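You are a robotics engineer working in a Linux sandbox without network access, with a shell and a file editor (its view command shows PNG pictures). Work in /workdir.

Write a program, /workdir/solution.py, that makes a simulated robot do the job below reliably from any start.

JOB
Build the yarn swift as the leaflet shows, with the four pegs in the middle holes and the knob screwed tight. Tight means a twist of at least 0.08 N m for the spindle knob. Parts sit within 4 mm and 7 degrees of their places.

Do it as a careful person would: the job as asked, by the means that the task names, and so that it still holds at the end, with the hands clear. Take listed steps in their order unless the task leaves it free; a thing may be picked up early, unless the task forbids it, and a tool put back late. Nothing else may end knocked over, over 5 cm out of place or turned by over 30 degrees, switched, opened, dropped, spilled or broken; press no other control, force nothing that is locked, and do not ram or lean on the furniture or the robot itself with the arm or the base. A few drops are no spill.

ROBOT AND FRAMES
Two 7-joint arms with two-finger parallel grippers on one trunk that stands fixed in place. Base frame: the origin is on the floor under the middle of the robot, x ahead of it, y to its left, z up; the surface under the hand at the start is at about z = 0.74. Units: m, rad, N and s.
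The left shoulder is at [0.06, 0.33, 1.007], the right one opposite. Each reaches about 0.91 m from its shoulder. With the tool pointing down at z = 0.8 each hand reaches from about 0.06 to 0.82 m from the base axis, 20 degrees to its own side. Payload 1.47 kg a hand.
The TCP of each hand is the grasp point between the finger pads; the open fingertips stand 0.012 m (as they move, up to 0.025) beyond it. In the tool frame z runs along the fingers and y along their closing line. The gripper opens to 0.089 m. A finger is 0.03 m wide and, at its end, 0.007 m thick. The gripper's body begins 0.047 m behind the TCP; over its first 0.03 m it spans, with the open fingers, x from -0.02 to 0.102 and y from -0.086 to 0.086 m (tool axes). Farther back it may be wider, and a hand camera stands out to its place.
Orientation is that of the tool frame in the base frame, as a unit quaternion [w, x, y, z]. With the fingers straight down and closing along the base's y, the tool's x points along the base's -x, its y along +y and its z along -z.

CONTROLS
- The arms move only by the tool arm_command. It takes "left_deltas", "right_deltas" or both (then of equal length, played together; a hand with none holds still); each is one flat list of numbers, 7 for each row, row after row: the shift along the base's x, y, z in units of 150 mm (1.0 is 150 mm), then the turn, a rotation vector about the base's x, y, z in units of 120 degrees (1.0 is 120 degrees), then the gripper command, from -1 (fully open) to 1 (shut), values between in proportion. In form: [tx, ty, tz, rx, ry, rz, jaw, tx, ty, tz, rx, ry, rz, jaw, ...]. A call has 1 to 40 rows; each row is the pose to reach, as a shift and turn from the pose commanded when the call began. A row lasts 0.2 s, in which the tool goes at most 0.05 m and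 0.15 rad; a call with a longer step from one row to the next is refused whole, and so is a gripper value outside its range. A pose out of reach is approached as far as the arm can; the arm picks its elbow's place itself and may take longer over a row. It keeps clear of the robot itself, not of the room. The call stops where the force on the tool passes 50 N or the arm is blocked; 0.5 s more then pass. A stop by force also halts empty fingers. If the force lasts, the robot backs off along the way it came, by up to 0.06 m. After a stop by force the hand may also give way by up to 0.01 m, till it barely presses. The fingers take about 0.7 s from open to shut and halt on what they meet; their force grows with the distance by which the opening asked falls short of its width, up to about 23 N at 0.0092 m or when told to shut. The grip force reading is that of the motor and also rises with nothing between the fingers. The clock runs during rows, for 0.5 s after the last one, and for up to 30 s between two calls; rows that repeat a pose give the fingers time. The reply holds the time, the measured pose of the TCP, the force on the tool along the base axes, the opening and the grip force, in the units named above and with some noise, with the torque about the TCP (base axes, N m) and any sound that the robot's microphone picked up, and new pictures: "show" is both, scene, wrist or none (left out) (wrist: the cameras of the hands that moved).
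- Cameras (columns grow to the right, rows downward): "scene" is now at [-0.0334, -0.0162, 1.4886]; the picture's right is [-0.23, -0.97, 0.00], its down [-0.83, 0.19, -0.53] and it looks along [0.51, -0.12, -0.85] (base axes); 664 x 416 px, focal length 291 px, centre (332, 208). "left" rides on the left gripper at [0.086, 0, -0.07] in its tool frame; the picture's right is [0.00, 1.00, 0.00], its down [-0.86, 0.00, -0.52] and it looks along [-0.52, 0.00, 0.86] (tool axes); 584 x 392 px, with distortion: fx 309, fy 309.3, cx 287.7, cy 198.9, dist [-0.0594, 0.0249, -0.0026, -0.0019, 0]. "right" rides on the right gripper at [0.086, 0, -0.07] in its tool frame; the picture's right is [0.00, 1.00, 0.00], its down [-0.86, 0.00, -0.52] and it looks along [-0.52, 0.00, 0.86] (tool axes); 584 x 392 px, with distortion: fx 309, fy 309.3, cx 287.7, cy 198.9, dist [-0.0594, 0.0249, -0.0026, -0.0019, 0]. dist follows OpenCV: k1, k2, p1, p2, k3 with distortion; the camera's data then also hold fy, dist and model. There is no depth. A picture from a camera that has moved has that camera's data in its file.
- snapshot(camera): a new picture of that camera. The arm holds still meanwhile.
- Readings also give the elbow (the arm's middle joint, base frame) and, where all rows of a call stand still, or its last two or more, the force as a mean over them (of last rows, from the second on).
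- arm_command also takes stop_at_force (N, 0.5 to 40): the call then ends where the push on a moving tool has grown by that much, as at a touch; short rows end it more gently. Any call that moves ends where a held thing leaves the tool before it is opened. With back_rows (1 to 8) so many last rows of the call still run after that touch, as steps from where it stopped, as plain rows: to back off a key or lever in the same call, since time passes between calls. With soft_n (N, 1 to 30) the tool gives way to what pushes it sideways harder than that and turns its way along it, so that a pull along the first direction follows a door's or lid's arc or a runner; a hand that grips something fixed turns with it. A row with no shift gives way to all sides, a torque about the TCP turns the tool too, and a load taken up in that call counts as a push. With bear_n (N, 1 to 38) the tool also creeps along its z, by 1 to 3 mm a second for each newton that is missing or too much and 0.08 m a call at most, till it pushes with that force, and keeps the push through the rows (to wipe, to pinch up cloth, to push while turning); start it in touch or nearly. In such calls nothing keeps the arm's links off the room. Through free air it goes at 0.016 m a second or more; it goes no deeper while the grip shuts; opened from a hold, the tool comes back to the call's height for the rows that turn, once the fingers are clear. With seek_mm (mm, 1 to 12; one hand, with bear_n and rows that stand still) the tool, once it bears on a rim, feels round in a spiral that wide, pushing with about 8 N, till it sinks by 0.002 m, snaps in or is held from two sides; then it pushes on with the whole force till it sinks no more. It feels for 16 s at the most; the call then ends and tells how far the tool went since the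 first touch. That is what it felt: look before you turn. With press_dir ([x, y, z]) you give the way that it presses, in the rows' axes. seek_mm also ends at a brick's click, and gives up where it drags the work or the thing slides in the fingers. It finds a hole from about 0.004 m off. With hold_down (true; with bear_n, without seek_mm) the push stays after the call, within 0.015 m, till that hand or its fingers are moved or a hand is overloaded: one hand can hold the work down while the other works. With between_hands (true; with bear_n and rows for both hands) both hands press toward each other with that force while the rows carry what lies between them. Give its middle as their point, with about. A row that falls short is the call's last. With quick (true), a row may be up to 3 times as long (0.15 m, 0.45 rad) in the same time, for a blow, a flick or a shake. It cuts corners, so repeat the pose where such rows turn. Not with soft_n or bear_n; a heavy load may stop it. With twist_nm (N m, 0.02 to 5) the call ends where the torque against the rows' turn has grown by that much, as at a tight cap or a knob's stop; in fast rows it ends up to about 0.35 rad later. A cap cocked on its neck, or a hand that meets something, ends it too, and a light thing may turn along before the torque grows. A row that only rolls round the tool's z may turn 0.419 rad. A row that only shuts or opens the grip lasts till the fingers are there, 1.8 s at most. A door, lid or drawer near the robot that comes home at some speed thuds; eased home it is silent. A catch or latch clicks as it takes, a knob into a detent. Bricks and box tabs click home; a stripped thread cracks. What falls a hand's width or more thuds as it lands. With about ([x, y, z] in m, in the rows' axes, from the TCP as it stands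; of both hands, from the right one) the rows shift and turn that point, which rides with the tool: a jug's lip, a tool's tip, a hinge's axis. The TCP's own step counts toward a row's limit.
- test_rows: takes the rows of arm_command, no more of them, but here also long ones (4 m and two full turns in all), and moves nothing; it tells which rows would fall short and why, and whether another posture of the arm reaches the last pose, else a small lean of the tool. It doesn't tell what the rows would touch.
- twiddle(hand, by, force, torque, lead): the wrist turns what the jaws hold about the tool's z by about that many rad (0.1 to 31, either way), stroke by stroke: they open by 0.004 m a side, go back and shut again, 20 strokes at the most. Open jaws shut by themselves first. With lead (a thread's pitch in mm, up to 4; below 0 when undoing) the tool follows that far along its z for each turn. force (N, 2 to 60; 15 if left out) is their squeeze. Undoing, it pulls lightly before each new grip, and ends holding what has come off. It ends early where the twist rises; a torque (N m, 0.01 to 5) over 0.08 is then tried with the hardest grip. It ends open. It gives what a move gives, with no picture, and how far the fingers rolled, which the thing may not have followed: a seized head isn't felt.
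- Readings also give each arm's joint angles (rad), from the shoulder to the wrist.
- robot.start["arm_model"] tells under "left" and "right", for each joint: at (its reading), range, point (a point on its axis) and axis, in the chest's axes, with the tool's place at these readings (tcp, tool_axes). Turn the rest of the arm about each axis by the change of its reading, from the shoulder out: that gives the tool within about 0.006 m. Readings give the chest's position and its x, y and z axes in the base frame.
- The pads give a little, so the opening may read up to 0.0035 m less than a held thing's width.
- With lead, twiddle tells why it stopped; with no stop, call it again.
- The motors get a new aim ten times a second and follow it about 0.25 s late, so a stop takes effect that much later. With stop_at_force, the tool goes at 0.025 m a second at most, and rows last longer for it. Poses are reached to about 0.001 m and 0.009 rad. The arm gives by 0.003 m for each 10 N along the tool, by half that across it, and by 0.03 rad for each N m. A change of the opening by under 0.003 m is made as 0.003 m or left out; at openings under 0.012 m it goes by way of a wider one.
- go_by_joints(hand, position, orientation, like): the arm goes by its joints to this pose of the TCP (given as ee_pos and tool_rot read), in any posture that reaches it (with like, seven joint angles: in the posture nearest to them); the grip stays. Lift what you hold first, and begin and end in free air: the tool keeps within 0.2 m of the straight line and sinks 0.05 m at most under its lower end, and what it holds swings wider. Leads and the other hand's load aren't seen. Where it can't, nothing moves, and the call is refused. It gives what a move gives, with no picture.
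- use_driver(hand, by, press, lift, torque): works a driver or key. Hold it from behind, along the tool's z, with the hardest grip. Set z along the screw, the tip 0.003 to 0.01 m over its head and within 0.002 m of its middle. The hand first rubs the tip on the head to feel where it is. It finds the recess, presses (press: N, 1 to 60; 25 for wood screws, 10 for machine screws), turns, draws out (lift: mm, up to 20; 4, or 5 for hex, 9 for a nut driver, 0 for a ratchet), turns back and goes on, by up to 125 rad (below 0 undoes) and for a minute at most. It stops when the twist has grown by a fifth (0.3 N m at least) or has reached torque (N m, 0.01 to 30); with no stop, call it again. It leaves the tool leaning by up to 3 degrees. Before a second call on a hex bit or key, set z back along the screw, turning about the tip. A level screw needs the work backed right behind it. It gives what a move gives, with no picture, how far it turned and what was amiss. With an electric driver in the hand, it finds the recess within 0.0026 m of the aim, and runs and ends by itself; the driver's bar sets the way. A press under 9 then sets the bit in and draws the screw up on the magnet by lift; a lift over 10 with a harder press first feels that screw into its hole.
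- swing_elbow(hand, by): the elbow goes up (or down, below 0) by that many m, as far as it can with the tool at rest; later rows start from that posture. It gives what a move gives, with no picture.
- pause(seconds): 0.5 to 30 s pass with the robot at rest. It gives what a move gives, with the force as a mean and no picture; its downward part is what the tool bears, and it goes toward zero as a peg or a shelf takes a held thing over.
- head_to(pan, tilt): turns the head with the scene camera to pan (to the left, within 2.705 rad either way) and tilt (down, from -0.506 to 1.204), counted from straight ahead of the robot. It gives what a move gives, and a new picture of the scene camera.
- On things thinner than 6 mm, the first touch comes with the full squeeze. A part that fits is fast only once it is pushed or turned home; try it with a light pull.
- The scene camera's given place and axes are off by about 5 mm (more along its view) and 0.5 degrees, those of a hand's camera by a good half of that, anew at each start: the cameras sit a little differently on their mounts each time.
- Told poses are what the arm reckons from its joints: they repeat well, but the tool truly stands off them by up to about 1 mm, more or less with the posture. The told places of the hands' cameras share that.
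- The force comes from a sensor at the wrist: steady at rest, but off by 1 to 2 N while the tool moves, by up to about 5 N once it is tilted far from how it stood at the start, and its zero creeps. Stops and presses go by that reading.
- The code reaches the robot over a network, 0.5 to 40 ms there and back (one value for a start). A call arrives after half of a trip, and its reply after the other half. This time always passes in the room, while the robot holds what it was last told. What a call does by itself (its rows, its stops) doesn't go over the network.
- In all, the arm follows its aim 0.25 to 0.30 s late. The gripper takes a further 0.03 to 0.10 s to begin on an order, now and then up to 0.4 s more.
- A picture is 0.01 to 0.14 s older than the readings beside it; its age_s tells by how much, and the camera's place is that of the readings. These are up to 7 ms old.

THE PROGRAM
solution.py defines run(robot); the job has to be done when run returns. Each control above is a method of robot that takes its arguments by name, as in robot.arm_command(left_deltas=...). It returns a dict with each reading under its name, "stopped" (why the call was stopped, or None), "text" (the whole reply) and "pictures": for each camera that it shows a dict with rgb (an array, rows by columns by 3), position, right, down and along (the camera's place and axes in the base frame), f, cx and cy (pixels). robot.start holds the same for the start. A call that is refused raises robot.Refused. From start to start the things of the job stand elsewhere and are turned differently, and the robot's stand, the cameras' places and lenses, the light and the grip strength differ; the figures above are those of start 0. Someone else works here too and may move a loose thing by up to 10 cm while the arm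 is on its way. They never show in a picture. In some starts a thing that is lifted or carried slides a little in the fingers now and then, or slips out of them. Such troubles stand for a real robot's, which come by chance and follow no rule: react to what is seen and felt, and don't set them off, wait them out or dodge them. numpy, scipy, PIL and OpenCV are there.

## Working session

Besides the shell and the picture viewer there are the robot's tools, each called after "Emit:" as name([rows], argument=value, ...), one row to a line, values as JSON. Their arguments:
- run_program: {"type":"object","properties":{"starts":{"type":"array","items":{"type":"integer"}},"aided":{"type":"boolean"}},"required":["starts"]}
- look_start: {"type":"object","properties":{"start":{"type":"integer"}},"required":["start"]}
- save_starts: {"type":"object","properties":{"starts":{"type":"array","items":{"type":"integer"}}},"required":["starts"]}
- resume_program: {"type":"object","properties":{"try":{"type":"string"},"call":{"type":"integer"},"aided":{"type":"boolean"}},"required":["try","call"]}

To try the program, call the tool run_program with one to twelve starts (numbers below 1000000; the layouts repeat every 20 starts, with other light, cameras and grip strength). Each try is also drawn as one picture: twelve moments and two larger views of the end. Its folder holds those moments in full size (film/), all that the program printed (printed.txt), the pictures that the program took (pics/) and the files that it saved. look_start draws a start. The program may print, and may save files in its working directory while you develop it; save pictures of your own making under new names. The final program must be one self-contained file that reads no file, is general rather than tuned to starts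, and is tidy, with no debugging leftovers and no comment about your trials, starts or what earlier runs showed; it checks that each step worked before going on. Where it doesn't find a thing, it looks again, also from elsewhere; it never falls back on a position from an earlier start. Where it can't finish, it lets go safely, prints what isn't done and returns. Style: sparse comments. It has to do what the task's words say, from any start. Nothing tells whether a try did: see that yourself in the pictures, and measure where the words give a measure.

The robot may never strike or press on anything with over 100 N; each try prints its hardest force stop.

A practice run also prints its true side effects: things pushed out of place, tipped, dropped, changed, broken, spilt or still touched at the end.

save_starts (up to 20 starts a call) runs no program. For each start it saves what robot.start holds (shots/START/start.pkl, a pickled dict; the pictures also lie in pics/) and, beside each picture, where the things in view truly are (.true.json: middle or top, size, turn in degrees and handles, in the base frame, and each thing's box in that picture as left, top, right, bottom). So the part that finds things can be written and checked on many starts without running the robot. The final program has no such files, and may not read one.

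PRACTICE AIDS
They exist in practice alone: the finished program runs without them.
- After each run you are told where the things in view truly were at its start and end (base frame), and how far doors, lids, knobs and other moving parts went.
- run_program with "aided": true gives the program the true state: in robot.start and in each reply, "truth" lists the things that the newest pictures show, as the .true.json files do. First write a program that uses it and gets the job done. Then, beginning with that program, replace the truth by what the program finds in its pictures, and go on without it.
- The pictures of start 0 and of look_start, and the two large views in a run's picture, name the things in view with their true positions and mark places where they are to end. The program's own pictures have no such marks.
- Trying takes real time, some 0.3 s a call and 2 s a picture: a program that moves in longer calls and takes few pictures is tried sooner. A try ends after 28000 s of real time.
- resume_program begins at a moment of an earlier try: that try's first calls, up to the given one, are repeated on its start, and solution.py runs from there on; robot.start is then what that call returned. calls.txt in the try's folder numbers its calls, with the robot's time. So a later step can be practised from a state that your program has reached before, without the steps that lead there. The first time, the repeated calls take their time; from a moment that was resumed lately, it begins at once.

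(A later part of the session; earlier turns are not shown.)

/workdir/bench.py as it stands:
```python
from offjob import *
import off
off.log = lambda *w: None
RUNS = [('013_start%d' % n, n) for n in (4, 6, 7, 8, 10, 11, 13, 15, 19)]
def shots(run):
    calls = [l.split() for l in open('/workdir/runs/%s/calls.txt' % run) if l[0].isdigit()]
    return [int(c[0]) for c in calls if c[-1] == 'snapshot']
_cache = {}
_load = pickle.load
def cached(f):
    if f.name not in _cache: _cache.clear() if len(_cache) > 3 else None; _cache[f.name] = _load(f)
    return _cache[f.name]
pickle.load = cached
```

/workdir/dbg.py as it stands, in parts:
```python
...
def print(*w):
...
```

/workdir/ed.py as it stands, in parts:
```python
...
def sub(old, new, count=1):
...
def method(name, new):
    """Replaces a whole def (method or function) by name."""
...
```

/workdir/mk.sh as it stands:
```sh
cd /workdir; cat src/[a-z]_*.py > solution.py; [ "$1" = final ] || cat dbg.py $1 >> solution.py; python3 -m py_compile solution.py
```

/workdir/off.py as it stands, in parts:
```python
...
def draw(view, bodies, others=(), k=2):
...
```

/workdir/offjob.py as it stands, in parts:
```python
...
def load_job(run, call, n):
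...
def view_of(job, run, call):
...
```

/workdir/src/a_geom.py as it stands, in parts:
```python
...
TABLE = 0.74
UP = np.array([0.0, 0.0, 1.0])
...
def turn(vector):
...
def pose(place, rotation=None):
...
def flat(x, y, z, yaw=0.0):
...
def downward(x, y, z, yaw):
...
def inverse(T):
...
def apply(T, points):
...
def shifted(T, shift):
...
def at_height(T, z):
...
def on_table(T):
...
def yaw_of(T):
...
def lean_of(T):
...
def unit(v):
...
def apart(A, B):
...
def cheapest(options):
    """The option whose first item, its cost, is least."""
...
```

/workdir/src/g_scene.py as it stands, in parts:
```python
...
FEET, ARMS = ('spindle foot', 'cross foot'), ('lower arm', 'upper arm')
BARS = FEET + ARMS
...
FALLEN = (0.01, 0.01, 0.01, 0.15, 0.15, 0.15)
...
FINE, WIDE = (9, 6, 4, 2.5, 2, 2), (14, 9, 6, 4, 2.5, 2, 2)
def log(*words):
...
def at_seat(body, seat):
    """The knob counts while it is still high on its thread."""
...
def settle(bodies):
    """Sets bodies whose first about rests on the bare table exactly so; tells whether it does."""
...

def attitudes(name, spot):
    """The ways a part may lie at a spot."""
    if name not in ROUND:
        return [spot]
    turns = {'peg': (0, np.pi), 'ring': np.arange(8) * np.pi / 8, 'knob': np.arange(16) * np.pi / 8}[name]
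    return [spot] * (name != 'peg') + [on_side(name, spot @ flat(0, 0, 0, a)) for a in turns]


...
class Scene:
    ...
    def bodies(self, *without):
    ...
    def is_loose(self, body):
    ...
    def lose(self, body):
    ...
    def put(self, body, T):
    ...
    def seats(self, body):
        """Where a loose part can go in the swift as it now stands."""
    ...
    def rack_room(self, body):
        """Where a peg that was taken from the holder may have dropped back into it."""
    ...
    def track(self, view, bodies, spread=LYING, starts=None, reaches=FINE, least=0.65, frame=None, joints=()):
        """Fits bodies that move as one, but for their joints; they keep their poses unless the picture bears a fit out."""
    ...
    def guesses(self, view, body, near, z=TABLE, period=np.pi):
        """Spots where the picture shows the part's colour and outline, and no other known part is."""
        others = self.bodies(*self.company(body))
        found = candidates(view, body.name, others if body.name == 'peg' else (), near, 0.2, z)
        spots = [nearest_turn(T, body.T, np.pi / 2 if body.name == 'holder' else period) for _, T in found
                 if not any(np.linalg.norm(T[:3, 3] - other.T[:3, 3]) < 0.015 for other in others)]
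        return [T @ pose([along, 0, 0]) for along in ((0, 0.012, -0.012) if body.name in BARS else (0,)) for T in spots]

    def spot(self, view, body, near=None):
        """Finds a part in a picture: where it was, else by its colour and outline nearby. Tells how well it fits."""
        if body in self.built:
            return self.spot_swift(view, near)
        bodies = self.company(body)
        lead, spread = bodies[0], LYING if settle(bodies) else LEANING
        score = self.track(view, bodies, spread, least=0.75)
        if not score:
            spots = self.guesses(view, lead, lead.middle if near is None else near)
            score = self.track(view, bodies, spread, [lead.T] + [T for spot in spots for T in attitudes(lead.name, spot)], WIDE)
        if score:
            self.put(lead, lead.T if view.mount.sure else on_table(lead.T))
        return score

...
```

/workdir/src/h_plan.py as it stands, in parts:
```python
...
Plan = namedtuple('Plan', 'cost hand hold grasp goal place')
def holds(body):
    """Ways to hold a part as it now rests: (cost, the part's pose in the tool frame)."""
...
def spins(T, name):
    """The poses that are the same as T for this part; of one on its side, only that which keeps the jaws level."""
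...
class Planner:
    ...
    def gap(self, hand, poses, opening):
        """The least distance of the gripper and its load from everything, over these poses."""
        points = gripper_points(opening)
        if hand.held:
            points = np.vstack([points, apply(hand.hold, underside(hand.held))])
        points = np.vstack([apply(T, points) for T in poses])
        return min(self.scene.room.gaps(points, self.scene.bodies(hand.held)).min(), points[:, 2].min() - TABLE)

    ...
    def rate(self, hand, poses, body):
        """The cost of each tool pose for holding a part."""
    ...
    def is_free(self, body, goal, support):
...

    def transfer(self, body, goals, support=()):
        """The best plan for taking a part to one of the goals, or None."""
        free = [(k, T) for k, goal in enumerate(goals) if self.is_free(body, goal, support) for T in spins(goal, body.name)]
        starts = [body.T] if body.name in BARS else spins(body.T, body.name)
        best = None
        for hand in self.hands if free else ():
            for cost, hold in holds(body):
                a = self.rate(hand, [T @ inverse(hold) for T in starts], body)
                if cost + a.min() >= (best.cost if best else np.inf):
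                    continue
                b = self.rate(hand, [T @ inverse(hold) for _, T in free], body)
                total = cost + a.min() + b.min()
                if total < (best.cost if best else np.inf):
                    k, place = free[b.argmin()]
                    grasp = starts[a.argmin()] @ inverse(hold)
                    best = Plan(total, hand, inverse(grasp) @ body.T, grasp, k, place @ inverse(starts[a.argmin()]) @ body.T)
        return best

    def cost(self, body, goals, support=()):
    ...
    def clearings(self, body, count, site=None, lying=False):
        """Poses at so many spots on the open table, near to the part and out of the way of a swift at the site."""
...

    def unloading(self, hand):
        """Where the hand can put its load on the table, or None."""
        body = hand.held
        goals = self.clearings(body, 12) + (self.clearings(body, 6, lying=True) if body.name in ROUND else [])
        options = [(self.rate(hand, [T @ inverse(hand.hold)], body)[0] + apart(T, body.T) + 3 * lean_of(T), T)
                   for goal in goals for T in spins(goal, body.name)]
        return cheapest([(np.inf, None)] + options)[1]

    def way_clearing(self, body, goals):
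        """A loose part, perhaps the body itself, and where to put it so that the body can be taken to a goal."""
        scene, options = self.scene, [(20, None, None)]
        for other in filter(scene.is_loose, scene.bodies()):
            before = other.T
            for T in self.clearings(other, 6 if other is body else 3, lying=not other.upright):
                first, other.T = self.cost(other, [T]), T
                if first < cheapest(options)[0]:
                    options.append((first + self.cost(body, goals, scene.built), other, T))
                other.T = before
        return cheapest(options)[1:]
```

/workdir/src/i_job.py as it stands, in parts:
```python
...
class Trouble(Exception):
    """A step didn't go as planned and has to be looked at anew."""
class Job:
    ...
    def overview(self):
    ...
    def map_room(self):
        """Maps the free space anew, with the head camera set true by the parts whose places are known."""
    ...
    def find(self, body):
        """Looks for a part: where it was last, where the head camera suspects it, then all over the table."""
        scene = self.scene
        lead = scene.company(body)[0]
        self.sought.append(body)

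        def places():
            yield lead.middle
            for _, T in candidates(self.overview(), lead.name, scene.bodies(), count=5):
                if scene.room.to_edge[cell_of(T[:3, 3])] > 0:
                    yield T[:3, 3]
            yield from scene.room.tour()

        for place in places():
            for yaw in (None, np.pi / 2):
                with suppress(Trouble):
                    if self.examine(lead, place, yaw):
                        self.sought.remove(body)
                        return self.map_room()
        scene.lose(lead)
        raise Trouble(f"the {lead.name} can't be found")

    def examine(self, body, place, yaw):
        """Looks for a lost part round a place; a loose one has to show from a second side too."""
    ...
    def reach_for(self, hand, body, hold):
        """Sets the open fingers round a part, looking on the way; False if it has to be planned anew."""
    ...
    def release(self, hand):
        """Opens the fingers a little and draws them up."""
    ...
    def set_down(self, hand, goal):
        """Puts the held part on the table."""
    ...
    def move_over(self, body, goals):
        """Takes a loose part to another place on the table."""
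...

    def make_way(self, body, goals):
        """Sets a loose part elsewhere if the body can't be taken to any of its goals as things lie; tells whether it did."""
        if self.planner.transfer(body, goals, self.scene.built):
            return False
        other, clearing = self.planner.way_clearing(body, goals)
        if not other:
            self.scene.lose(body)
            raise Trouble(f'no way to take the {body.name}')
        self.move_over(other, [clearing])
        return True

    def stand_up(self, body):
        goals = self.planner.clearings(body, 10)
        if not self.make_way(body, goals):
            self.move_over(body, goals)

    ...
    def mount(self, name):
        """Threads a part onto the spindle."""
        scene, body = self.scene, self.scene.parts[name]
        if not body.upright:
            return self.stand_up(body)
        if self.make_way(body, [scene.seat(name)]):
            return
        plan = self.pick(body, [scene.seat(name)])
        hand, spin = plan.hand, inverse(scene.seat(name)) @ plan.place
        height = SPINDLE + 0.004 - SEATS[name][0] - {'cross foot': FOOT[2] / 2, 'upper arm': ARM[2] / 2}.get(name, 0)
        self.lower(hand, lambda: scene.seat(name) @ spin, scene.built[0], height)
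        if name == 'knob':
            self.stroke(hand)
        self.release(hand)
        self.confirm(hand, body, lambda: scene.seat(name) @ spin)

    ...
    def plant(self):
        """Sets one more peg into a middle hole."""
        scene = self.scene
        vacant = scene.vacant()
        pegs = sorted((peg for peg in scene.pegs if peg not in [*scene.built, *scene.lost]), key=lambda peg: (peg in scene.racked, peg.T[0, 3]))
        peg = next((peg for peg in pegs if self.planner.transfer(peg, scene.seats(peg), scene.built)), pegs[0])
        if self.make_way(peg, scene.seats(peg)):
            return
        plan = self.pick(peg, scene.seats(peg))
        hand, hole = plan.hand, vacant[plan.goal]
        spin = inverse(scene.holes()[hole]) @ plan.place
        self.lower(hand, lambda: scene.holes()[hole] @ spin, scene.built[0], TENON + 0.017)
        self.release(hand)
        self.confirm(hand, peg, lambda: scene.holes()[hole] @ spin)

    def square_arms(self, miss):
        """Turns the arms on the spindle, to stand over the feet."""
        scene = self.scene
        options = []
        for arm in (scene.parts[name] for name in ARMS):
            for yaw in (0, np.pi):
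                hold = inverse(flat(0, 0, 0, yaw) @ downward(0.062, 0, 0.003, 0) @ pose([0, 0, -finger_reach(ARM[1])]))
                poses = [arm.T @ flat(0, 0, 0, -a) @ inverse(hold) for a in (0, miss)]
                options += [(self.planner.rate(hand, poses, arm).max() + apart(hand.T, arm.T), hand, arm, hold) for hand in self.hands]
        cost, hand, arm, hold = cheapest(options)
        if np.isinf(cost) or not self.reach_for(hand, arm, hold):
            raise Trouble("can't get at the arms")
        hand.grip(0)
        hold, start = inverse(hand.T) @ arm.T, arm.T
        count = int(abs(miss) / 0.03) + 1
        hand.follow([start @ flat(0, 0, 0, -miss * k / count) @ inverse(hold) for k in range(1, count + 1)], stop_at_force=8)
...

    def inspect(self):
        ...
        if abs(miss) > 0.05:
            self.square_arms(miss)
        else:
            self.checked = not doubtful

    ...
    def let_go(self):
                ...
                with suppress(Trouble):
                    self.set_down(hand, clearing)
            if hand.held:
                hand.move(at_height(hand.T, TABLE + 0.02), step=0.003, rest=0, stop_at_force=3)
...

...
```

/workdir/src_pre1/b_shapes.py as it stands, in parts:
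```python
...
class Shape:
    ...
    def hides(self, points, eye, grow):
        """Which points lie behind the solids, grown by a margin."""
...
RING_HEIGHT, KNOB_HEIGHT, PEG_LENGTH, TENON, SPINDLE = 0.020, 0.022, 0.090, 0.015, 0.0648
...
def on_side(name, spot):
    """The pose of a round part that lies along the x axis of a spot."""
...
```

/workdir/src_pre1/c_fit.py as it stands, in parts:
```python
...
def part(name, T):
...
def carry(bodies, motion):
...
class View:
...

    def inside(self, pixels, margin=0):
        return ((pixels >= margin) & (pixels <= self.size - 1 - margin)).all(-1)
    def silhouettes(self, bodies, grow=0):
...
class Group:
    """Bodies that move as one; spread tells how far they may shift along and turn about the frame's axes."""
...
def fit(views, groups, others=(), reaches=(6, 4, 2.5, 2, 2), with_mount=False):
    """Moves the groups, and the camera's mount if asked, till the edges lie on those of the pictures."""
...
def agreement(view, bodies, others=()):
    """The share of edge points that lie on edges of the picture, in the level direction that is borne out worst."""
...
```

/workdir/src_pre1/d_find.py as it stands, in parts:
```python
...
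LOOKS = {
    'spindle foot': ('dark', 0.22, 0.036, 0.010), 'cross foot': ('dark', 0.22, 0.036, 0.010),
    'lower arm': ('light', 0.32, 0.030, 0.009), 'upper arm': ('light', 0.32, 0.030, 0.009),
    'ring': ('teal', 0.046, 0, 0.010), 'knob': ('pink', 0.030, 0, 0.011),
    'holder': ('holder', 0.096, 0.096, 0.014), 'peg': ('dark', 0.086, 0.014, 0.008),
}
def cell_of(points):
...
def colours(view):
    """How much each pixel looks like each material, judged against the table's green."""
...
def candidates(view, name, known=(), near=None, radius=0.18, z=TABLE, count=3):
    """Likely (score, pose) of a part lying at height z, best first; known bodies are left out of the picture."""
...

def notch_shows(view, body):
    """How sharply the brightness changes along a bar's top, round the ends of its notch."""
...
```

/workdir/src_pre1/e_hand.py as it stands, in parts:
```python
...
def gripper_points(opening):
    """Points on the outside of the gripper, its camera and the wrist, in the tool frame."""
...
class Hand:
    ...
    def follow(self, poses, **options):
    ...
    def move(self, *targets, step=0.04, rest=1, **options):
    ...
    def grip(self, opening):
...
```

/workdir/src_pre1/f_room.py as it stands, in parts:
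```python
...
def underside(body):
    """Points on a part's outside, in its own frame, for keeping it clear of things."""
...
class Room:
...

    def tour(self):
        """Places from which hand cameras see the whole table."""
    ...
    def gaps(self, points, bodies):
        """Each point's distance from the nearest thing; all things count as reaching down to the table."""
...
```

View /workdir/v/a.png

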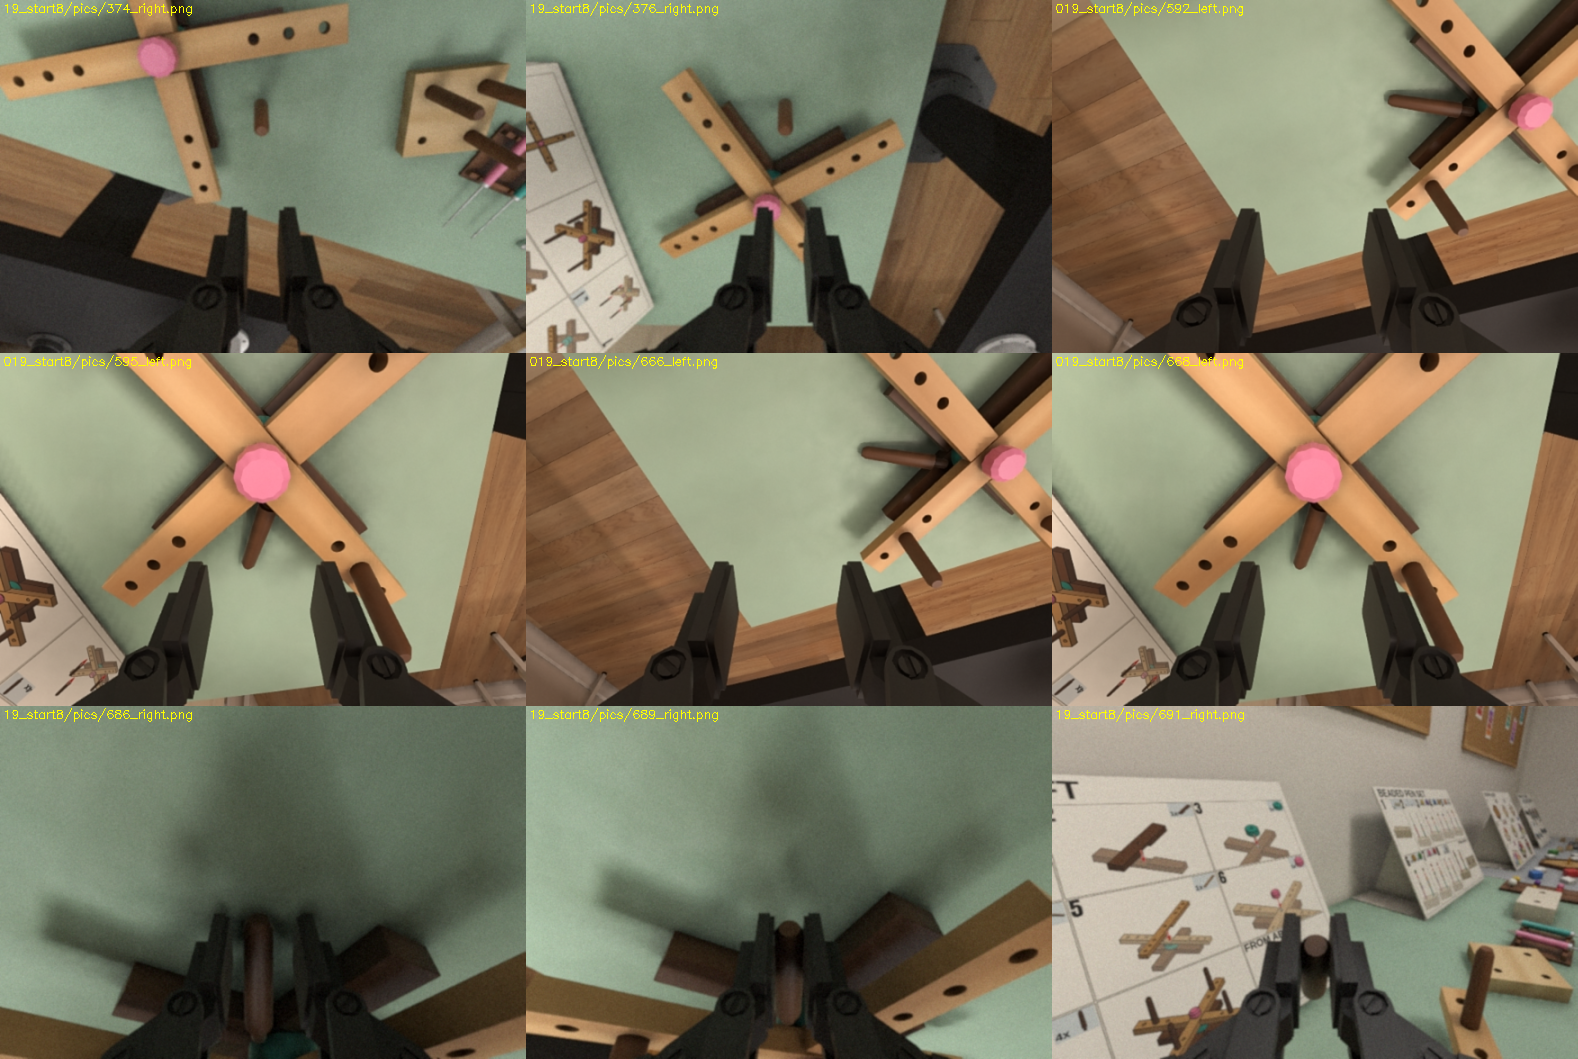

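```bash
cd /workdir && cp -r src src_pre3 && cat > e3.py <<'EOF'
from ed import *
sub('''    def inside(self, pixels, margin=0):''', '''    def sight(self, pixels, z):
        """The points at height z that show at these pixels."""
        local = cv2.undistortPoints(np.reshape((pixels - self.centre) / self.focal, (-1, 1, 2)), np.eye(3), self.dist)[:, 0]
        rays = np.c_[local, np.ones(len(local))] @ self.T[:3, :3].T
        return self.T[:3, 3] + rays * ((z - self.T[2, 3]) / np.minimum(rays[:, 2], -1e-3))[:, None]

    def inside(self, pixels, margin=0):''')
sub('''def notch_shows(view, body):''', '''class Paint:
    """Where a picture shows a part's colour, apart from the other things."""

    def __init__(self, view, name, others):
        self.view, self.name, self.own = view, name, colours(view)[LOOKS[name][0]]
        alike = [other for other in others if LOOKS[other.name][0] == LOOKS[name][0]]
        self.open, self.unlike = (~view.silhouettes([*bodies, *view.fingers], 2) for bodies in (others, alike))

    def patches(self):
        """The pixels at the two ends of each patch."""
        ends = {}
        for mask in (self.open, self.unlike):
            mask = cv2.morphologyEx(np.uint8(mask & (self.own > 0.5)), cv2.MORPH_OPEN, np.ones((2, 2), np.uint8), anchor=(0, 0))
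            _, labels, stats, _ = cv2.connectedComponentsWithStats(mask)
            for k in np.flatnonzero(stats[1:, cv2.CC_STAT_AREA] > 5 / self.view.T[2, 3] / (self.view.T[2, 3] - TABLE) ** 2) + 1:
                pixels = np.argwhere(labels == k)[:, ::-1]
                middle = pixels.mean(0)
                axis = np.linalg.svd(pixels - middle, full_matrices=False)[2][0]
                along = (pixels - middle) @ axis
                ends[tuple(middle.round())] = middle + np.outer([along.min(), along.max()], axis)
        return list(ends.values())

    def likeness(self, T):
        """How well the colour fills the part's outline at a pose, and ends there."""
        inner, rim, outer = (self.view.silhouettes([part(self.name, T)], grow) for grow in (0, 2, 7))
        shown, band = inner & self.unlike & (self.open | (self.own > 0.5)), outer & ~rim & self.open
        return self.own[shown].sum() / (shown.sum() + 0.1 * inner.sum() + 1) - self.own[band].sum() / (band.sum() + 1)


def rests(view, name, ends):
    """Poses in which a fallen part would show as a patch with these ends, of which one may be hidden."""
    length = PEG_LENGTH if name == 'peg' else LOOKS[name][1]
    half = LOOKS[name][3] * UP
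    for z in TABLE + half[2] + np.array([0.0, 0.02, 0.054]):
        if name in ('ring', 'knob'):
            spot = pose(view.sight(ends, z).mean(0) - half)
            yield from (spot, *(on_side(name, spot @ flat(0, 0, 0, a * np.pi / 8)) for a in range(16)))
            continue
        for pixels, rise in product((ends, ends[::-1]), (0.0, 0.02, -0.02, 0.05, -0.05)):
            a, b = view.sight(pixels, np.array([z, z + rise]))
            along = unit(b - a)
            across = unit(np.cross(UP, along))
            spot = pose(a + along * length / 2, np.c_[along, across, np.cross(along, across)]) @ pose(-half)
            if b[2] > TABLE and name == 'peg':
                yield from (on_side(name, spot), on_side(name, spot @ flat(0, 0, 0, np.pi)), *[pose(a - half)] * (not rise))
            elif b[2] > TABLE:
                yield spot


def notch_shows(view, body):''')
method('attitudes', ''); method('tipped', '')
sub('''        found = candidates(view, body.name, others if body.name == 'peg' else (), near, 0.2, z)
''', '''        found = candidates(view, body.name, (), near, 0.2, z) if body.upright and body.name != 'peg' else []
''')
sub('''            spots = self.guesses(view, lead, lead.middle if near is None else near)
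            score = self.track(view, bodies, spread, [lead.T] + [T for spot in spots for T in attitudes(lead.name, spot)], WIDE)
''', '''            score = self.track(view, bodies, spread, [lead.T] + self.guesses(view, lead, lead.middle if near is None else near), WIDE)
''')
method('seek', '''
    def leads(self, paint):
        """Patches of a part's colour on the table, with their places; those on other things come last."""
        found = [(ends, paint.view.sight(ends, TABLE + 0.01).mean(0)) for ends in paint.patches()]
        found = [(ends, place) for ends, place in found if self.room.is_table(place)]
        return sorted(found, key=lambda lead: self.room.to_clutter[cell_of(lead[1])] < 0.004)

    def seek(self, views, body, near):
        """Finds a lost part, which may also be at a seat, lie on its side, or lean on other things."""
        if not self.is_loose(body) or not views[-1].mount.sure:
            return self.spot(views[-1], body, near)
        others, best = self.bodies(body), (0.0, body.T)
        homes = [(seat, self.built) for seat in self.seats(body)] + [(seat, self.racked) for seat in self.rack_room(body)]
        paints = [Paint(view, body.name, others) for view in views]
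        starts = [T for ends, _ in self.leads(paints[-1])[:8] for T in rests(views[-1], body.name, ends)]
        starts = sorted(starts + [seat for seat, _ in homes], key=lambda T: -sum(paint.likeness(T) for paint in paints))
        for body.T in [body.T] + starts[:12]:
            fit(views, [Group([body], FALLEN)], others, WIDE)
            edges = np.mean([agreement(view, [body], others) for view in views])
            colour = min(paint.likeness(body.T) for paint in paints)
            log('rest', edges, colour, body.T[:3, 3] * 1000, body.T[:3, 2])
            if min(edges, colour) > 0.5 and -0.008 < apply(body.T, underside(body))[:, 2].min() - TABLE < 0.075:
                best = max(best, (edges + colour, body.T), key=lambda pair: pair[0])
        score, body.T = best
        log('sought', len(views), score, body.T[:3, 3] * 1000, body.T[:3, 2])
        if score:
            settle([body])
            self.put(body, body.T)
            for seat, company in homes if len(views) > 1 else ():
                if at_seat(body, seat):
                    company.append(body)
        return score
''')
sub('''    def tour(self):''', '''    def is_table(self, place):
        i, j = cell_of(place)
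        return self.to_edge[i, j] > 0.008 and place[0] < self.leaflet_front[j] + 0.01

    def tour(self):''')
# ---- planning
sub('''    def transfer(self, body, goals, support=()):
        """The best plan for taking a part to one of the goals, or None."""
        free = [(k, T) for k, goal in enumerate(goals) if self.is_free(body, goal, support) for T in spins(goal, body.name)]
        starts = [body.T] if body.name in BARS else spins(body.T, body.name)
        best = None
        for hand in self.hands if free else ():
            for cost, hold in holds(body):
                a = self.rate(hand, [T @ inverse(hold) for T in starts], body)
                if cost + a.min() >= (best.cost if best else np.inf):
                    continue
                b = self.rate(hand, [T @ inverse(hold) for _, T in free], body)
                total = cost + a.min() + b.min()
                if total < (best.cost if best else np.inf):
                    k, place = free[b.argmin()]
                    grasp = starts[a.argmin()] @ inverse(hold)
                    best = Plan(total, hand, inverse(grasp) @ body.T, grasp, k, place @ inverse(starts[a.argmin()]) @ body.T)
        return best
''', '''    def grasps(self, body):
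        """The ways to take a part up, as (cost, hand, the tool's pose, hold); none if something lies over it."""
        points, sky = apply(body.T, underside(body)), body.middle + 10 * UP
        for other in self.scene.bodies(*self.scene.company(body)):
            back = inverse(other.T)
            if other.middle[2] > body.middle[2] and other.shape.hides(apply(back, points), apply(back, sky), -0.002).any():
                return []
        starts, found = [body.T] if body.name in BARS else spins(body.T, body.name), []
        for hand, (cost, hold) in product(self.hands, holds(body)):
            costs = cost + self.rate(hand, [T @ inverse(hold) for T in starts], body)
            found.append((costs.min(), hand, starts[costs.argmin()] @ inverse(hold), hold))
        return sorted((grasp for grasp in found if np.isfinite(grasp[0])), key=lambda grasp: grasp[0])

    def transfer(self, body, goals, support=()):
        """The best plan for taking a part to one of the goals, or None."""
        free = [(k, T) for k, goal in enumerate(goals) if self.is_free(body, goal, support) for T in spins(goal, body.name)]
        best = None
        for cost, hand, grasp, hold in self.grasps(body) if free else ():
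            if best and cost >= best.cost:
                break
            costs = cost + self.rate(hand, [T @ inverse(hold) for _, T in free], body)
            if costs.min() < (best.cost if best else np.inf):
                k, place = free[costs.argmin()]
                best = Plan(costs.min(), hand, inverse(grasp) @ body.T, grasp, k, place @ inverse(grasp @ hold) @ body.T)
        return best

    def goals(self, body):
        """Where a loose part has to go next; a ring or knob that has fallen over is first stood up."""
        return self.scene.seats(body) if body.upright or body.name == 'peg' else self.clearings(body, 10)
''')
method('unloading', '''
    def unloading(self, hand):
        """Where the hand, pointing down, can put its load on the table, or None."""
        body, options = hand.held, [(np.inf, None)]
        outline = np.vstack([gripper_points(hand.opening), apply(hand.hold, underside(body))])
        middle = apply(inverse(hand.T), body.middle)
        for spot, yaw in product(self.clearings(body, 12), np.arange(8) * np.pi / 4):
            T = spot @ downward(0, 0, outline[:, 2].max() + 0.001, yaw) @ pose([-middle[0], -middle[1], 0])
            if self.is_free(body, T @ hand.hold, ()):
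                options.append((self.rate(hand, [T], body)[0] + apart(T, hand.T) + 0.5 * abs(np.sin(yaw)), T @ hand.hold))
        return cheapest(options)[1]

    def handle(self, moved, motion):
        """The best (cost, hand, bar, hold) for moving bodies of the swift by one of their bars."""
        ways = [(cost, hand, bar, hold) for hand in self.hands for bar in moved if bar.name in BARS for cost, hold in holds(bar)]
        costs = 0
        for step in (motion, inverse(motion)):
            costs += np.array([0.2 * cost + self.rate(hand, [bar.T @ inverse(hold)], bar)[0] for cost, hand, bar, hold in ways])
            carry(moved, step)
        return costs.min(), *ways[costs.argmin()][1:]

    def slides(self, body):
        """Shifts of the swift that take it away from a part and meet nothing else."""
        scene, room = self.scene, self.scene.room
        bars = [apply(bar.T, underside(bar)) for bar in scene.built if bar.name in BARS]
        own, others = apply(body.T, underside(body)), scene.bodies(body, *scene.built)
        near, now = room.gaps(own, scene.built).min(), room.gaps(np.vstack(bars), others).min()
        for length, angle in product((0.025, 0.05, 0.08), np.arange(12) * np.pi / 6) if near < 0.06 else ():
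            shifts = np.outer([0.25, 0.5, 0.75, 1], turn(UP * angle)[:, 0] * length)[:, None]
            if (room.gaps(own - shifts, scene.built).min() > min(near - 0.002, 0.005)
                    and room.gaps(np.vstack(bars) + shifts, others).min() > min(now - 0.001, 0.008)
                    and room.to_edge[cell_of(np.vstack(bars[:2]) + shifts)].min() > 0.005):
                yield shifts[-1, 0]

    def hindrance(self, body):
        """The cost of taking a part to its goal: over 20 if it can only be taken up, and 40 if not even that."""
        plan = self.transfer(body, self.goals(body), self.scene.built)
        return plan.cost if plan else min([40] + [20 + grasp[0] for grasp in self.grasps(body)])
''')
method('way_clearing', '''
    def way_clearing(self, body):
        """What to move where so that a part can be taken to its goal: itself, another loose part, or the swift."""
        scene, options = self.scene, [(self.hindrance(body) - 1, None, None)]
        moves = [(other, T) for other in filter(scene.is_loose, scene.bodies())
                 for T in self.clearings(other, 6 if other is body else 3, lying=not other.upright)]
        moves += [(scene.built[0], shifted(scene.built[0].T, shift)) for shift in self.slides(body)]
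        for other, T in moves:
            before = other.T
            if other in scene.built:
                first = 1 + 10 * apart(T, before) + self.handle(scene.built, T @ inverse(before))[0]
            else:
                first = self.cost(other, [T])
            if first < min(cheapest(options)[0], 20):
                scene.put(other, T)
                options.append((first + self.hindrance(body), other, T))
                scene.put(other, before)
        return cheapest(options)[1:]
''')
# ---- job
sub('''        def places():
            yield lead.middle
            for _, T in candidates(self.overview(), lead.name, scene.bodies(), count=5):
                if scene.room.to_edge[cell_of(T[:3, 3])] > 0:
                    yield T[:3, 3]
            yield from scene.room.tour()

        for place in places():
            for yaw in (None, np.pi / 2):
                with suppress(Trouble):
                    if self.examine(lead, place, yaw):
                        self.sought.remove(body)
                        return self.map_room()
''', '''        def looks():
            yield lead.middle, None
            leads = [place for _, place in scene.leads(Paint(self.overview(), lead.name, scene.bodies()))]
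            yield from product(leads[:2], (None, np.pi / 2))
            for corner in np.arange(1, 8, 2) * np.pi / 4 if scene.built else ():
                T = scene.built[0].T @ flat(0, 0, 0, corner)
                yield apply(T, [-0.05, 0, 0]), yaw_of(T)
            yield from product(leads[2:6] + scene.room.tour(), (None, np.pi / 2))

        for place, yaw in looks():
            with suppress(Trouble):
                if self.examine(lead, place, yaw):
                    self.sought.remove(body)
                    return self.map_room()
''')
sub('''where the head camera suspects it, then all over the table."""''', '''where the head camera suspects it, round the swift, then all over."""''')
method('stand_up', '''
    def steer(self, moved, motions):
        """Takes the swift by a bar and moves it, or only its arms, level through these motions."""
        cost, hand, bar, hold = self.planner.handle(moved, motions[-1])
        if np.isinf(cost) or not self.reach_for(hand, bar, hold):
            raise Trouble("can't get hold of the swift")
        hand.grip(0)
        start = hand.T
        hand.follow([motion @ start for motion in motions], stop_at_force=8)
        carry(moved, on_table(hand.T) @ inverse(on_table(start)))
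        self.release(hand)
''')
method('make_way', '''
    def make_way(self, body):
        """Moves something if a part can't be taken to its goal as things lie; tells whether it did."""
        scene = self.scene
        if self.planner.hindrance(body) < 20:
            return False
        other, goal = self.planner.way_clearing(body)
        log('make way', other and other.name, goal if goal is None else goal[:3, 3])
        if not other:
            scene.lose(body)
            raise Trouble(f'no way to take the {body.name}')
        if other in scene.built:
            self.steer(scene.built, [pose((goal - other.T)[:3, 3] * t) for t in np.arange(1, 17) / 16])
            scene.lose(body)
        else:
            self.move_over(other, [goal])
        return True
''')
sub('''        if not body.upright:
            return self.stand_up(body)
        if self.make_way(body, [scene.seat(name)]):
            return
''', '''        if self.make_way(body):
            return
        if not body.upright:
            return self.move_over(body, self.planner.goals(body))
''')
sub('''        peg = next((peg for peg in pegs if self.planner.transfer(peg, scene.seats(peg), scene.built)), pegs[0])
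        if self.make_way(peg, scene.seats(peg)):
''', '''        peg = next((peg for peg in pegs if self.planner.hindrance(peg) < 20), pegs[0])
        if self.make_way(peg):
''')
method('square_arms', '')
sub('''            self.square_arms(miss)
''', '''            self.steer([body for body in scene.built if body.name in (*ARMS, 'peg')],
                       [scene.built[0].T @ flat(0, 0, 0, -miss * t) @ inverse(scene.built[0].T) for t in np.arange(1, 13) / 12])
''')
sub('''            if hand.held:
                hand.move(at_height(hand.T, TABLE + 0.02), step=0.003, rest=0, stop_at_force=3)
                self.scene.lose(hand.held)
''', '''            if body := hand.held:
                if lean_of(hand.T) < 0.35:
                    hand.move(at_height(hand.T, TABLE + 0.02), step=0.003, rest=0, stop_at_force=3)
                self.scene.lose(body)
''')
sub('''                    self.set_down(hand, clearing)
''', '''                    self.set_down(hand, clearing)
''')
EOF
python3 e3.py && sh mk.sh && cat > t19.py <<'EOF'
from bench import *
import offjob, time, sys
off.log = offjob._log
run='019_start8'; ims=[]
for cs in ([329],[329,331],[538],[538,540],[609,611],[410,412],[639,641],[333],[335]):
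    job=load_job(run,cs[-1],8); sc=job.scene; body=[p for p in sc.pegs if p in sc.lost or (sc.is_loose(p))][-1 if cs[0]==410 else 0]
    vs=[view_of(load_job(run,c,8),run,c) for c in cs]; t=time.time(); sc.lose(body); body.T=flat(.5,0,.9)
    print(cs, sc.seek(vs,body,body.middle), time.time()-t); v=vs[-1]
    ims.append(cv2.resize(draw(v,[body],sc.bodies(body),2),(584,392),interpolation=cv2.INTER_AREA))
cv2.imwrite('v/a.png',np.vstack([np.hstack(ims[i:i+3]) for i in (0,3,6)]))
EOF
python3 t19.py | awk '/^rest/{n++; if(n>5) next} !/^rest/{n=0} {print}' | cut -c1-150
```

```text
rest 0.0 0.0 [500.   0. 900.] [0. 0. 1.]
rest 0.006849980223324598 0.45206782543083107 [ 489.776 -172.027  801.315] [-0.466 -0.103 -0.879]
rest 0.5831480116164287 0.6472331977889924 [ 484.087 -179.242  801.372] [-0.445  0.149 -0.883]
rest 0.0851472844650245 0.2909134677722694 [494.772  -9.33  808.436] [-0.222  0.641 -0.734]
rest 0.20124622720948818 0.1807335049778195 [499.201  -4.479 804.49 ] [-0.519  0.439 -0.733]
sought 1 1.2167072016345695 [481.402  45.782 734.625] [ 0.294 -0.615  0.732]
[329] 1.2167072016345695 0.9767501354217529
rest 0.0 0.0 [500.   0. 900.] [0. 0. 1.]
rest 0.6495790418651957 0.5441602292653438 [ 454.023 -195.104  794.068] [-0.418  0.258 -0.871]
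rest 0.08426434791510849 0.5215345431002156 [ 418.229 -169.7    723.43 ] [ 0.441 -0.271  0.856]
rest 0.5270779638520255 0.18997132362340488 [ 493.656 -205.52   850.118] [-0.682  0.134 -0.719]
rest 0.5586672590285382 0.4930565318123239 [ 454.44  -194.738  794.174] [-0.508  0.12  -0.853]
sought 2 1.6449229040288318 [ 553.437 -223.098  738.885] [-0.001  0.003  1.   ]
seated peg [ 40.809 -76.307 -37.838] 0.4116851116307483 -31.10317937375983
seated peg [-179.191  -76.307  -37.838] 0.4116851116307483 -31.10317937375983
seated peg [186.569 -69.372 -37.522] 0.09508455210644541 58.73849232864916
seated peg [-33.431 -69.372 -37.522] 0.09508455210644541 58.73849232864916
seated peg [ 58.658 181.915  -7.094] 0.10995897941604643 -28.92440898223734
[329, 331] 1.6449229040288318 1.0324442386627197
rest 0.32410250125918194 -0.22050023805116797 [500.525  -4.859 894.001] [-0.012 -0.015  1.   ]
rest 0.5455937667455342 0.7933868361737576 [613.004  -9.733 745.894] [-0.537 -0.843 -0.005]
rest 0.3704026714000222 0.7575713505991876 [614.433  -8.952 749.114] [-0.439 -0.835  0.332]
rest 0.6568484307088417 0.7690263915462688 [621.088  -7.108 768.848] [-0.563 -0.811 -0.161]
rest 0.9362454591705592 0.8269634040712022 [566.723 -92.098 761.06 ] [ 0.462  0.869 -0.177]
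sought 1 1.7632088632417613 [566.723 -92.098 761.06 ] [ 0.462  0.869 -0.177]
[538] 1.7632088632417613 0.669335126876831
rest 0.16205125062959097 -0.22050023805116797 [500.525  -4.859 894.001] [-0.012 -0.015  1.   ]
rest 0.2858945811007523 0.7992381417072291 [608.194 -12.422 746.776] [-0.381 -0.855  0.352]
rest 0.7202781570312692 0.806651989645687 [568.209 -91.163 764.501] [ 0.456  0.865 -0.208]
rest 0.48280945709867185 0.7818022458011311 [610.591 -10.064 741.711] [-0.38  -0.823  0.422]
rest 0.720389007046728 0.8072641671753048 [568.243 -91.126 764.615] [ 0.456  0.865 -0.209]
sought 2 1.5276531742220327 [568.243 -91.126 764.615] [ 0.456  0.865 -0.209]
seated peg [-96.949  27.358 -14.161] 78.15859132747052 32.02036253948579
seated peg [136.09  346.795  17.786] 77.90202019661695 33.29442924290868
seated peg [136.09  290.795  17.786] 77.90202019661695 33.29442924290868
seated peg [ 80.09  346.795  17.786] 77.90202019661695 33.29442924290868
seated peg [ 80.09  290.795  17.786] 77.90202019661695 33.29442924290868
[538, 540] 1.5276531742220327 1.0629723072052002
rest 0.13345433907492557 -0.2154971686895195 [499.34   -4.541 892.877] [0.008 0.014 1.   ]
rest 0.47445674688215167 0.8146170634780675 [610.23  -13.119 746.148] [-0.424 -0.848  0.318]
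rest 0.4739828850425153 0.8147146186046385 [610.248 -13.127 746.15 ] [-0.423 -0.847  0.321]
rest 0.8347397263756757 0.8094077629549117 [568.439 -91.148 763.931] [ 0.455  0.867 -0.202]
rest 0.8355147752886454 0.8094077629549117 [568.43  -91.162 763.893] [ 0.455  0.867 -0.201]
sought 2 1.644922538243557 [568.43  -91.162 763.893] [ 0.455  0.867 -0.201]
seated peg [-96.799  27.289 -14.315] 78.62666654080883 32.17585500825581
seated peg [136.079 346.632  17.103] 78.36401381125015 33.44903316552546
seated peg [136.079 290.632  17.103] 78.36401381125015 33.44903316552546
seated peg [ 80.079 346.632  17.103] 78.36401381125015 33.44903316552546
seated peg [ 80.079 290.632  17.103] 78.36401381125015 33.44903316552546
[609, 611] 1.644922538243557 1.25480055809021
rest 0.03533289828034477 -0.028192903087797094 [504.154  -0.22  896.929] [-0.014 -0.008  1.   ]
rest 0.4729736280542509 0.5416481004169512 [ 645.957 -344.014  762.204] [-0.626 -0.723 -0.294]
rest 0.3846964235201431 0.5998670179705503 [ 575.295 -410.616  737.847] [0.776 0.607 0.17 ]
rest 0.10901231265828447 0.5861652945113012 [ 564.819 -404.435  751.266] [ 0.883  0.465 -0.065]
rest 0.2642918005928368 0.5875171561434532 [ 646.242 -362.5    747.653] [-0.887 -0.462  0.003]
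sought 2 0.0 [500.   0. 900.] [0. 0. 1.]
[410, 412] 0.0 2.0352675914764404
rest 0.0 0.0 [500.   0. 900.] [0. 0. 1.]
rest 0.8253628643345576 0.8055974996314859 [ 695.458 -262.402  748.296] [-0.554  0.832 -0.024]
rest 0.8458220952147892 0.8055974996314859 [ 695.461 -262.412  748.285] [-0.553  0.833 -0.023]
rest 0.5492004403701354 0.7830391843676359 [ 644.449 -187.852  746.681] [ 0.572 -0.82   0.01 ]
rest 0.5218079134989019 0.7828915047224473 [ 644.432 -187.851  746.687] [ 0.573 -0.82   0.01 ]
sought 2 1.651419594846275 [ 695.461 -262.412  748.285] [-0.553  0.833 -0.023]
seated peg [ -77.316 -182.586  -31.478] 89.45337126257833 -88.08818982531913
seated peg [163.581 134.951   1.118] 89.18596871035074 -85.16506771723596
seated peg [163.581  78.951   1.118] 89.18596871035074 -85.16506771723596
seated peg [107.581 134.951   1.118] 89.18596871035074 -85.16506771723596
seated peg [107.581  78.951   1.118] 89.18596871035074 -85.16506771723596
[639, 641] 1.651419594846275 1.0742645263671875Traceback (most recent call last):
  File "/workdir/t19.py", line 6, in <module>
    job=load_job(run,cs[-1],8); sc=job.scene; body=[p for p in sc.pegs if p in sc.lost or (sc.is_loose(p))][-1 if cs[0]==410 else 0]
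  File "/workdir/offjob.py", line 8, in load_job
    st = pickle.load(open('/workdir/runs/%s/states.pkl' % run, 'rb'))[call]
         ~~~~~~~~~~~~~~~~~~~~~~~~~~~~~~~~~~~~~~~~~~~~~~~~~~~~~~~~~~~~^^^^^^
KeyError: 333
```

```bash
cd /workdir && python3 - <<'EOF'
from ed import *
sub("5 / self.view.T[2, 3] / (self.view.T[2, 3] - TABLE) ** 2", "8 / (self.view.T[2, 3] - TABLE) ** 2")
EOF
cat > t20.py <<'EOF'
from bench import *
import offjob, time, sys
off.log = offjob._log
run='019_start8'
for c in (329,331):
    job=load_job(run,c,8); sc=job.scene; body=sc.lost[0]; v=view_of(job,run,c)
    p=Paint(v,'peg',sc.bodies(body)); L=sc.leads(p); print([(e.round(),pl) for e,pl in L])
    body.T=flat(.5534,-.2231,TABLE); print('true',p.likeness(body.T)); fit([v],[Group([body],FALLEN)],sc.bodies(body),WIDE); print(agreement(v,[body],sc.bodies(body)),p.likeness(body.T),body.T[:3,3])
    for e,pl in L:
        S=sorted(((p.likeness(T),T) for T in rests(v,'peg',e)),key=lambda a:-a[0]); print([(round(s,2),round(T[2,2],2)) for s,T in S[:14]], [round(s,2) for s,T in S if T[2,2]>0.999])
    cv2.imwrite('v/%d.png'%c,np.hstack([v.rgb[...,::-1],np.uint8(np.dstack([p.own*p.open,p.own*p.unlike,p.own])*255)]))
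cv2.imwrite('v/a.png',np.vstack([cv2.imread('v/329.png'),cv2.imread('v/331.png')]))
EOF
python3 t20.py
```

```text
[(array([[288., 110.],
       [289., 149.]]), array([ 0.54 , -0.228,  0.75 ])), (array([[555.,  69.],
       [457.,  79.]]), array([ 0.67 , -0.399,  0.75 ])), (array([[48., 79.],
       [57., 87.]]), array([ 0.498, -0.   ,  0.75 ])), (array([[455.,  79.],
       [442., 169.]]), array([ 0.606, -0.379,  0.75 ])), (array([[15., 85.],
       [24., 93.]]), array([0.48, 0.03, 0.75])), (array([[547., 146.],
       [583., 151.]]), array([ 0.636, -0.516,  0.75 ])), (array([[514., 197.],
       [545., 174.]]), array([ 0.586, -0.513,  0.75 ])), (array([[546., 211.],
       [584., 191.]]), array([ 0.586, -0.571,  0.75 ]))]
true 0.7582018217709708
0.9296696432188554 0.759489191685104 [ 0.552 -0.224  0.731]
[(np.float64(0.61), np.float64(-0.69)), (np.float64(0.61), np.float64(1.0)), (np.float64(0.61), np.float64(1.0)), (np.float64(0.56), np.float64(0.67)), (np.float64(0.53), np.float64(-0.69)), (np.float64(0.5), np.float64(0.66)), (np.float64(0.49), np.float64(-0.41)), (np.float64(0.48), np.float64(-0.7)), (np.float64(0.48), np.float64(0.38)), (np.float64(0.48), np.float64(1.0)), (np.float64(0.48), np.float64(-0.93)), (np.float64(0.47), np.float64(0.92)), (np.float64(0.45), np.float64(0.68)), (np.float64(0.44), np.float64(-0.44))] [np.float64(0.61), np.float64(0.61), np.float64(0.48), np.float64(-0.04), np.float64(-0.04), np.float64(-0.05)]
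[(np.float64(0.32), np.float64(-0.02)), (np.float64(0.32), np.float64(-0.02)), (np.float64(0.32), np.float64(-0.02)), (np.float64(0.31), np.float64(0.17)), (np.float64(0.31), np.float64(-0.2)), (np.float64(0.31), np.float64(-0.02)), (np.float64(0.3), np.float64(-0.2)), (np.float64(0.29), np.float64(-0.02)), (np.float64(0.29), np.float64(0.17)), (np.float64(0.29), np.float64(1.0)), (np.float64(0.29), np.float64(-0.4)), (np.float64(0.29), np.float64(0.37)), (np.float64(0.29), np.float64(-0.26)), (np.float64(0.29), np.float64(-0.02))] [np.float64(0.29), np.float64(0.28), np.float64(0.24), np.float64(0.05), np.float64(0.05), np.float64(0.05)]
[(np.float64(0.63), np.float64(-0.82)), (np.float64(0.63), np.float64(-0.78)), (np.float64(0.61), np.float64(0.8)), (np.float64(0.61), np.float64(0.76)), (np.float64(0.6), np.float64(-0.78)), (np.float64(0.58), np.float64(-0.78)), (np.float64(0.58), np.float64(0.76)), (np.float64(0.58), np.float64(-0.82)), (np.float64(0.57), np.float64(0.81)), (np.float64(0.56), np.float64(-0.82)), (np.float64(0.56), np.float64(0.76)), (np.float64(0.54), np.float64(0.8)), (np.float64(0.53), np.float64(-0.78)), (np.float64(0.51), np.float64(1.0))] [np.float64(0.51), np.float64(0.51), np.float64(0.47), np.float64(0.38), np.float64(0.37), np.float64(0.36)]
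[(np.float64(0.58), np.float64(-0.43)), (np.float64(0.56), np.float64(-0.21)), (np.float64(0.56), np.float64(-0.02)), (np.float64(0.54), np.float64(0.4)), (np.float64(0.54), np.float64(0.18)), (np.float64(0.54), np.float64(-0.02)), (np.float64(0.54), np.float64(-0.02)), (np.float64(0.53), np.float64(-0.21)), (np.float64(0.53), np.float64(-0.02)), (np.float64(0.53), np.float64(-0.45)), (np.float64(0.53), np.float64(0.21)), (np.float64(0.52), np.float64(-0.24)), (np.float64(0.52), np.float64(-0.24)), (np.float64(0.51), np.float64(0.21))] [np.float64(0.28), np.float64(0.27), np.float64(0.23), np.float64(0.02), np.float64(0.02), np.float64(0.02)]
[(np.float64(0.64), np.float64(-0.73)), (np.float64(0.63), np.float64(-0.79)), (np.float64(0.63), np.float64(-0.73)), (np.float64(0.62), np.float64(0.71)), (np.float64(0.62), np.float64(0.77)), (np.float64(0.6), np.float64(0.71)), (np.float64(0.6), np.float64(-0.79)), (np.float64(0.59), np.float64(-0.73)), (np.float64(0.58), np.float64(0.77)), (np.float64(0.57), np.float64(0.71)), (np.float64(0.56), np.float64(0.77)), (np.float64(0.56), np.float64(-0.79)), (np.float64(0.54), np.float64(-0.74)), (np.float64(0.53), np.float64(0.64))] [np.float64(0.5), np.float64(0.5), np.float64(0.46), np.float64(0.44), np.float64(0.44), np.float64(0.4)]
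[(np.float64(0.65), np.float64(-0.5)), (np.float64(0.65), np.float64(-0.49)), (np.float64(0.64), np.float64(-0.52)), (np.float64(0.6), np.float64(-0.34)), (np.float64(0.6), np.float64(-0.82)), (np.float64(0.6), np.float64(0.46)), (np.float64(0.59), np.float64(0.9)), (np.float64(0.59), np.float64(-0.49)), (np.float64(0.59), np.float64(0.47)), (np.float64(0.58), np.float64(0.46)), (np.float64(0.58), np.float64(0.49)), (np.float64(0.57), np.float64(-0.73)), (np.float64(0.57), np.float64(-0.02)), (np.float64(0.57), np.float64(0.92))] [np.float64(0.28), np.float64(0.12), np.float64(0.11), np.float64(0.1), np.float64(0.09), np.float64(0.07)]
[(np.float64(0.66), np.float64(0.63)), (np.float64(0.64), np.float64(-0.6)), (np.float64(0.64), np.float64(0.63)), (np.float64(0.63), np.float64(-0.66)), (np.float64(0.62), np.float64(-0.61)), (np.float64(0.62), np.float64(-0.65)), (np.float64(0.61), np.float64(-0.67)), (np.float64(0.6), np.float64(-0.6)), (np.float64(0.6), np.float64(0.65)), (np.float64(0.59), np.float64(0.63)), (np.float64(0.59), np.float64(-0.62)), (np.float64(0.57), np.float64(0.57)), (np.float64(0.55), np.float64(-0.65)), (np.float64(0.54), np.float64(0.57))] [np.float64(-0.02), np.float64(-0.02), np.float64(-0.02), np.float64(-0.13), np.float64(-0.14), np.float64(-0.15)]
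[(np.float64(0.76), np.float64(-0.51)), (np.float64(0.75), np.float64(-0.52)), (np.float64(0.73), np.float64(-0.02)), (np.float64(0.73), np.float64(-0.02)), (np.float64(0.72), np.float64(0.48)), (np.float64(0.72), np.float64(-0.54)), (np.float64(0.72), np.float64(-0.34)), (np.float64(0.72), np.float64(0.45)), (np.float64(0.72), np.float64(0.42)), (np.float64(0.71), np.float64(-0.37)), (np.float64(0.7), np.float64(0.62)), (np.float64(0.7), np.float64(-0.02)), (np.float64(0.7), np.float64(0.48)), (np.float64(0.69), np.float64(0.63))] [np.float64(0.01), np.float64(0.0), np.float64(-0.03), np.float64(-0.12), np.float64(-0.13), np.float64(-0.13)]
[(array([[287., 110.],
       [287., 148.]]), array([ 0.555, -0.209,  0.75 ]))]
true 0.7325780753562999
0.8951857309803398 0.7588501160930892 [ 0.554 -0.221  0.731]
[(np.float64(0.6), np.float64(-0.7)), (np.float64(0.6), np.float64(1.0)), (np.float64(0.59), np.float64(1.0)), (np.float64(0.55), np.float64(0.68)), (np.float64(0.53), np.float64(-0.42)), (np.float64(0.52), np.float64(-0.7)), (np.float64(0.51), np.float64(-0.02)), (np.float64(0.5), np.float64(0.39)), (np.float64(0.49), np.float64(-0.02)), (np.float64(0.49), np.float64(-0.45)), (np.float64(0.48), np.float64(0.67)), (np.float64(0.48), np.float64(-0.02)), (np.float64(0.48), np.float64(-0.54)), (np.float64(0.48), np.float64(-0.71))] [np.float64(0.6), np.float64(0.59), np.float64(0.47), np.float64(-0.1), np.float64(-0.12), np.float64(-0.13)]
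```

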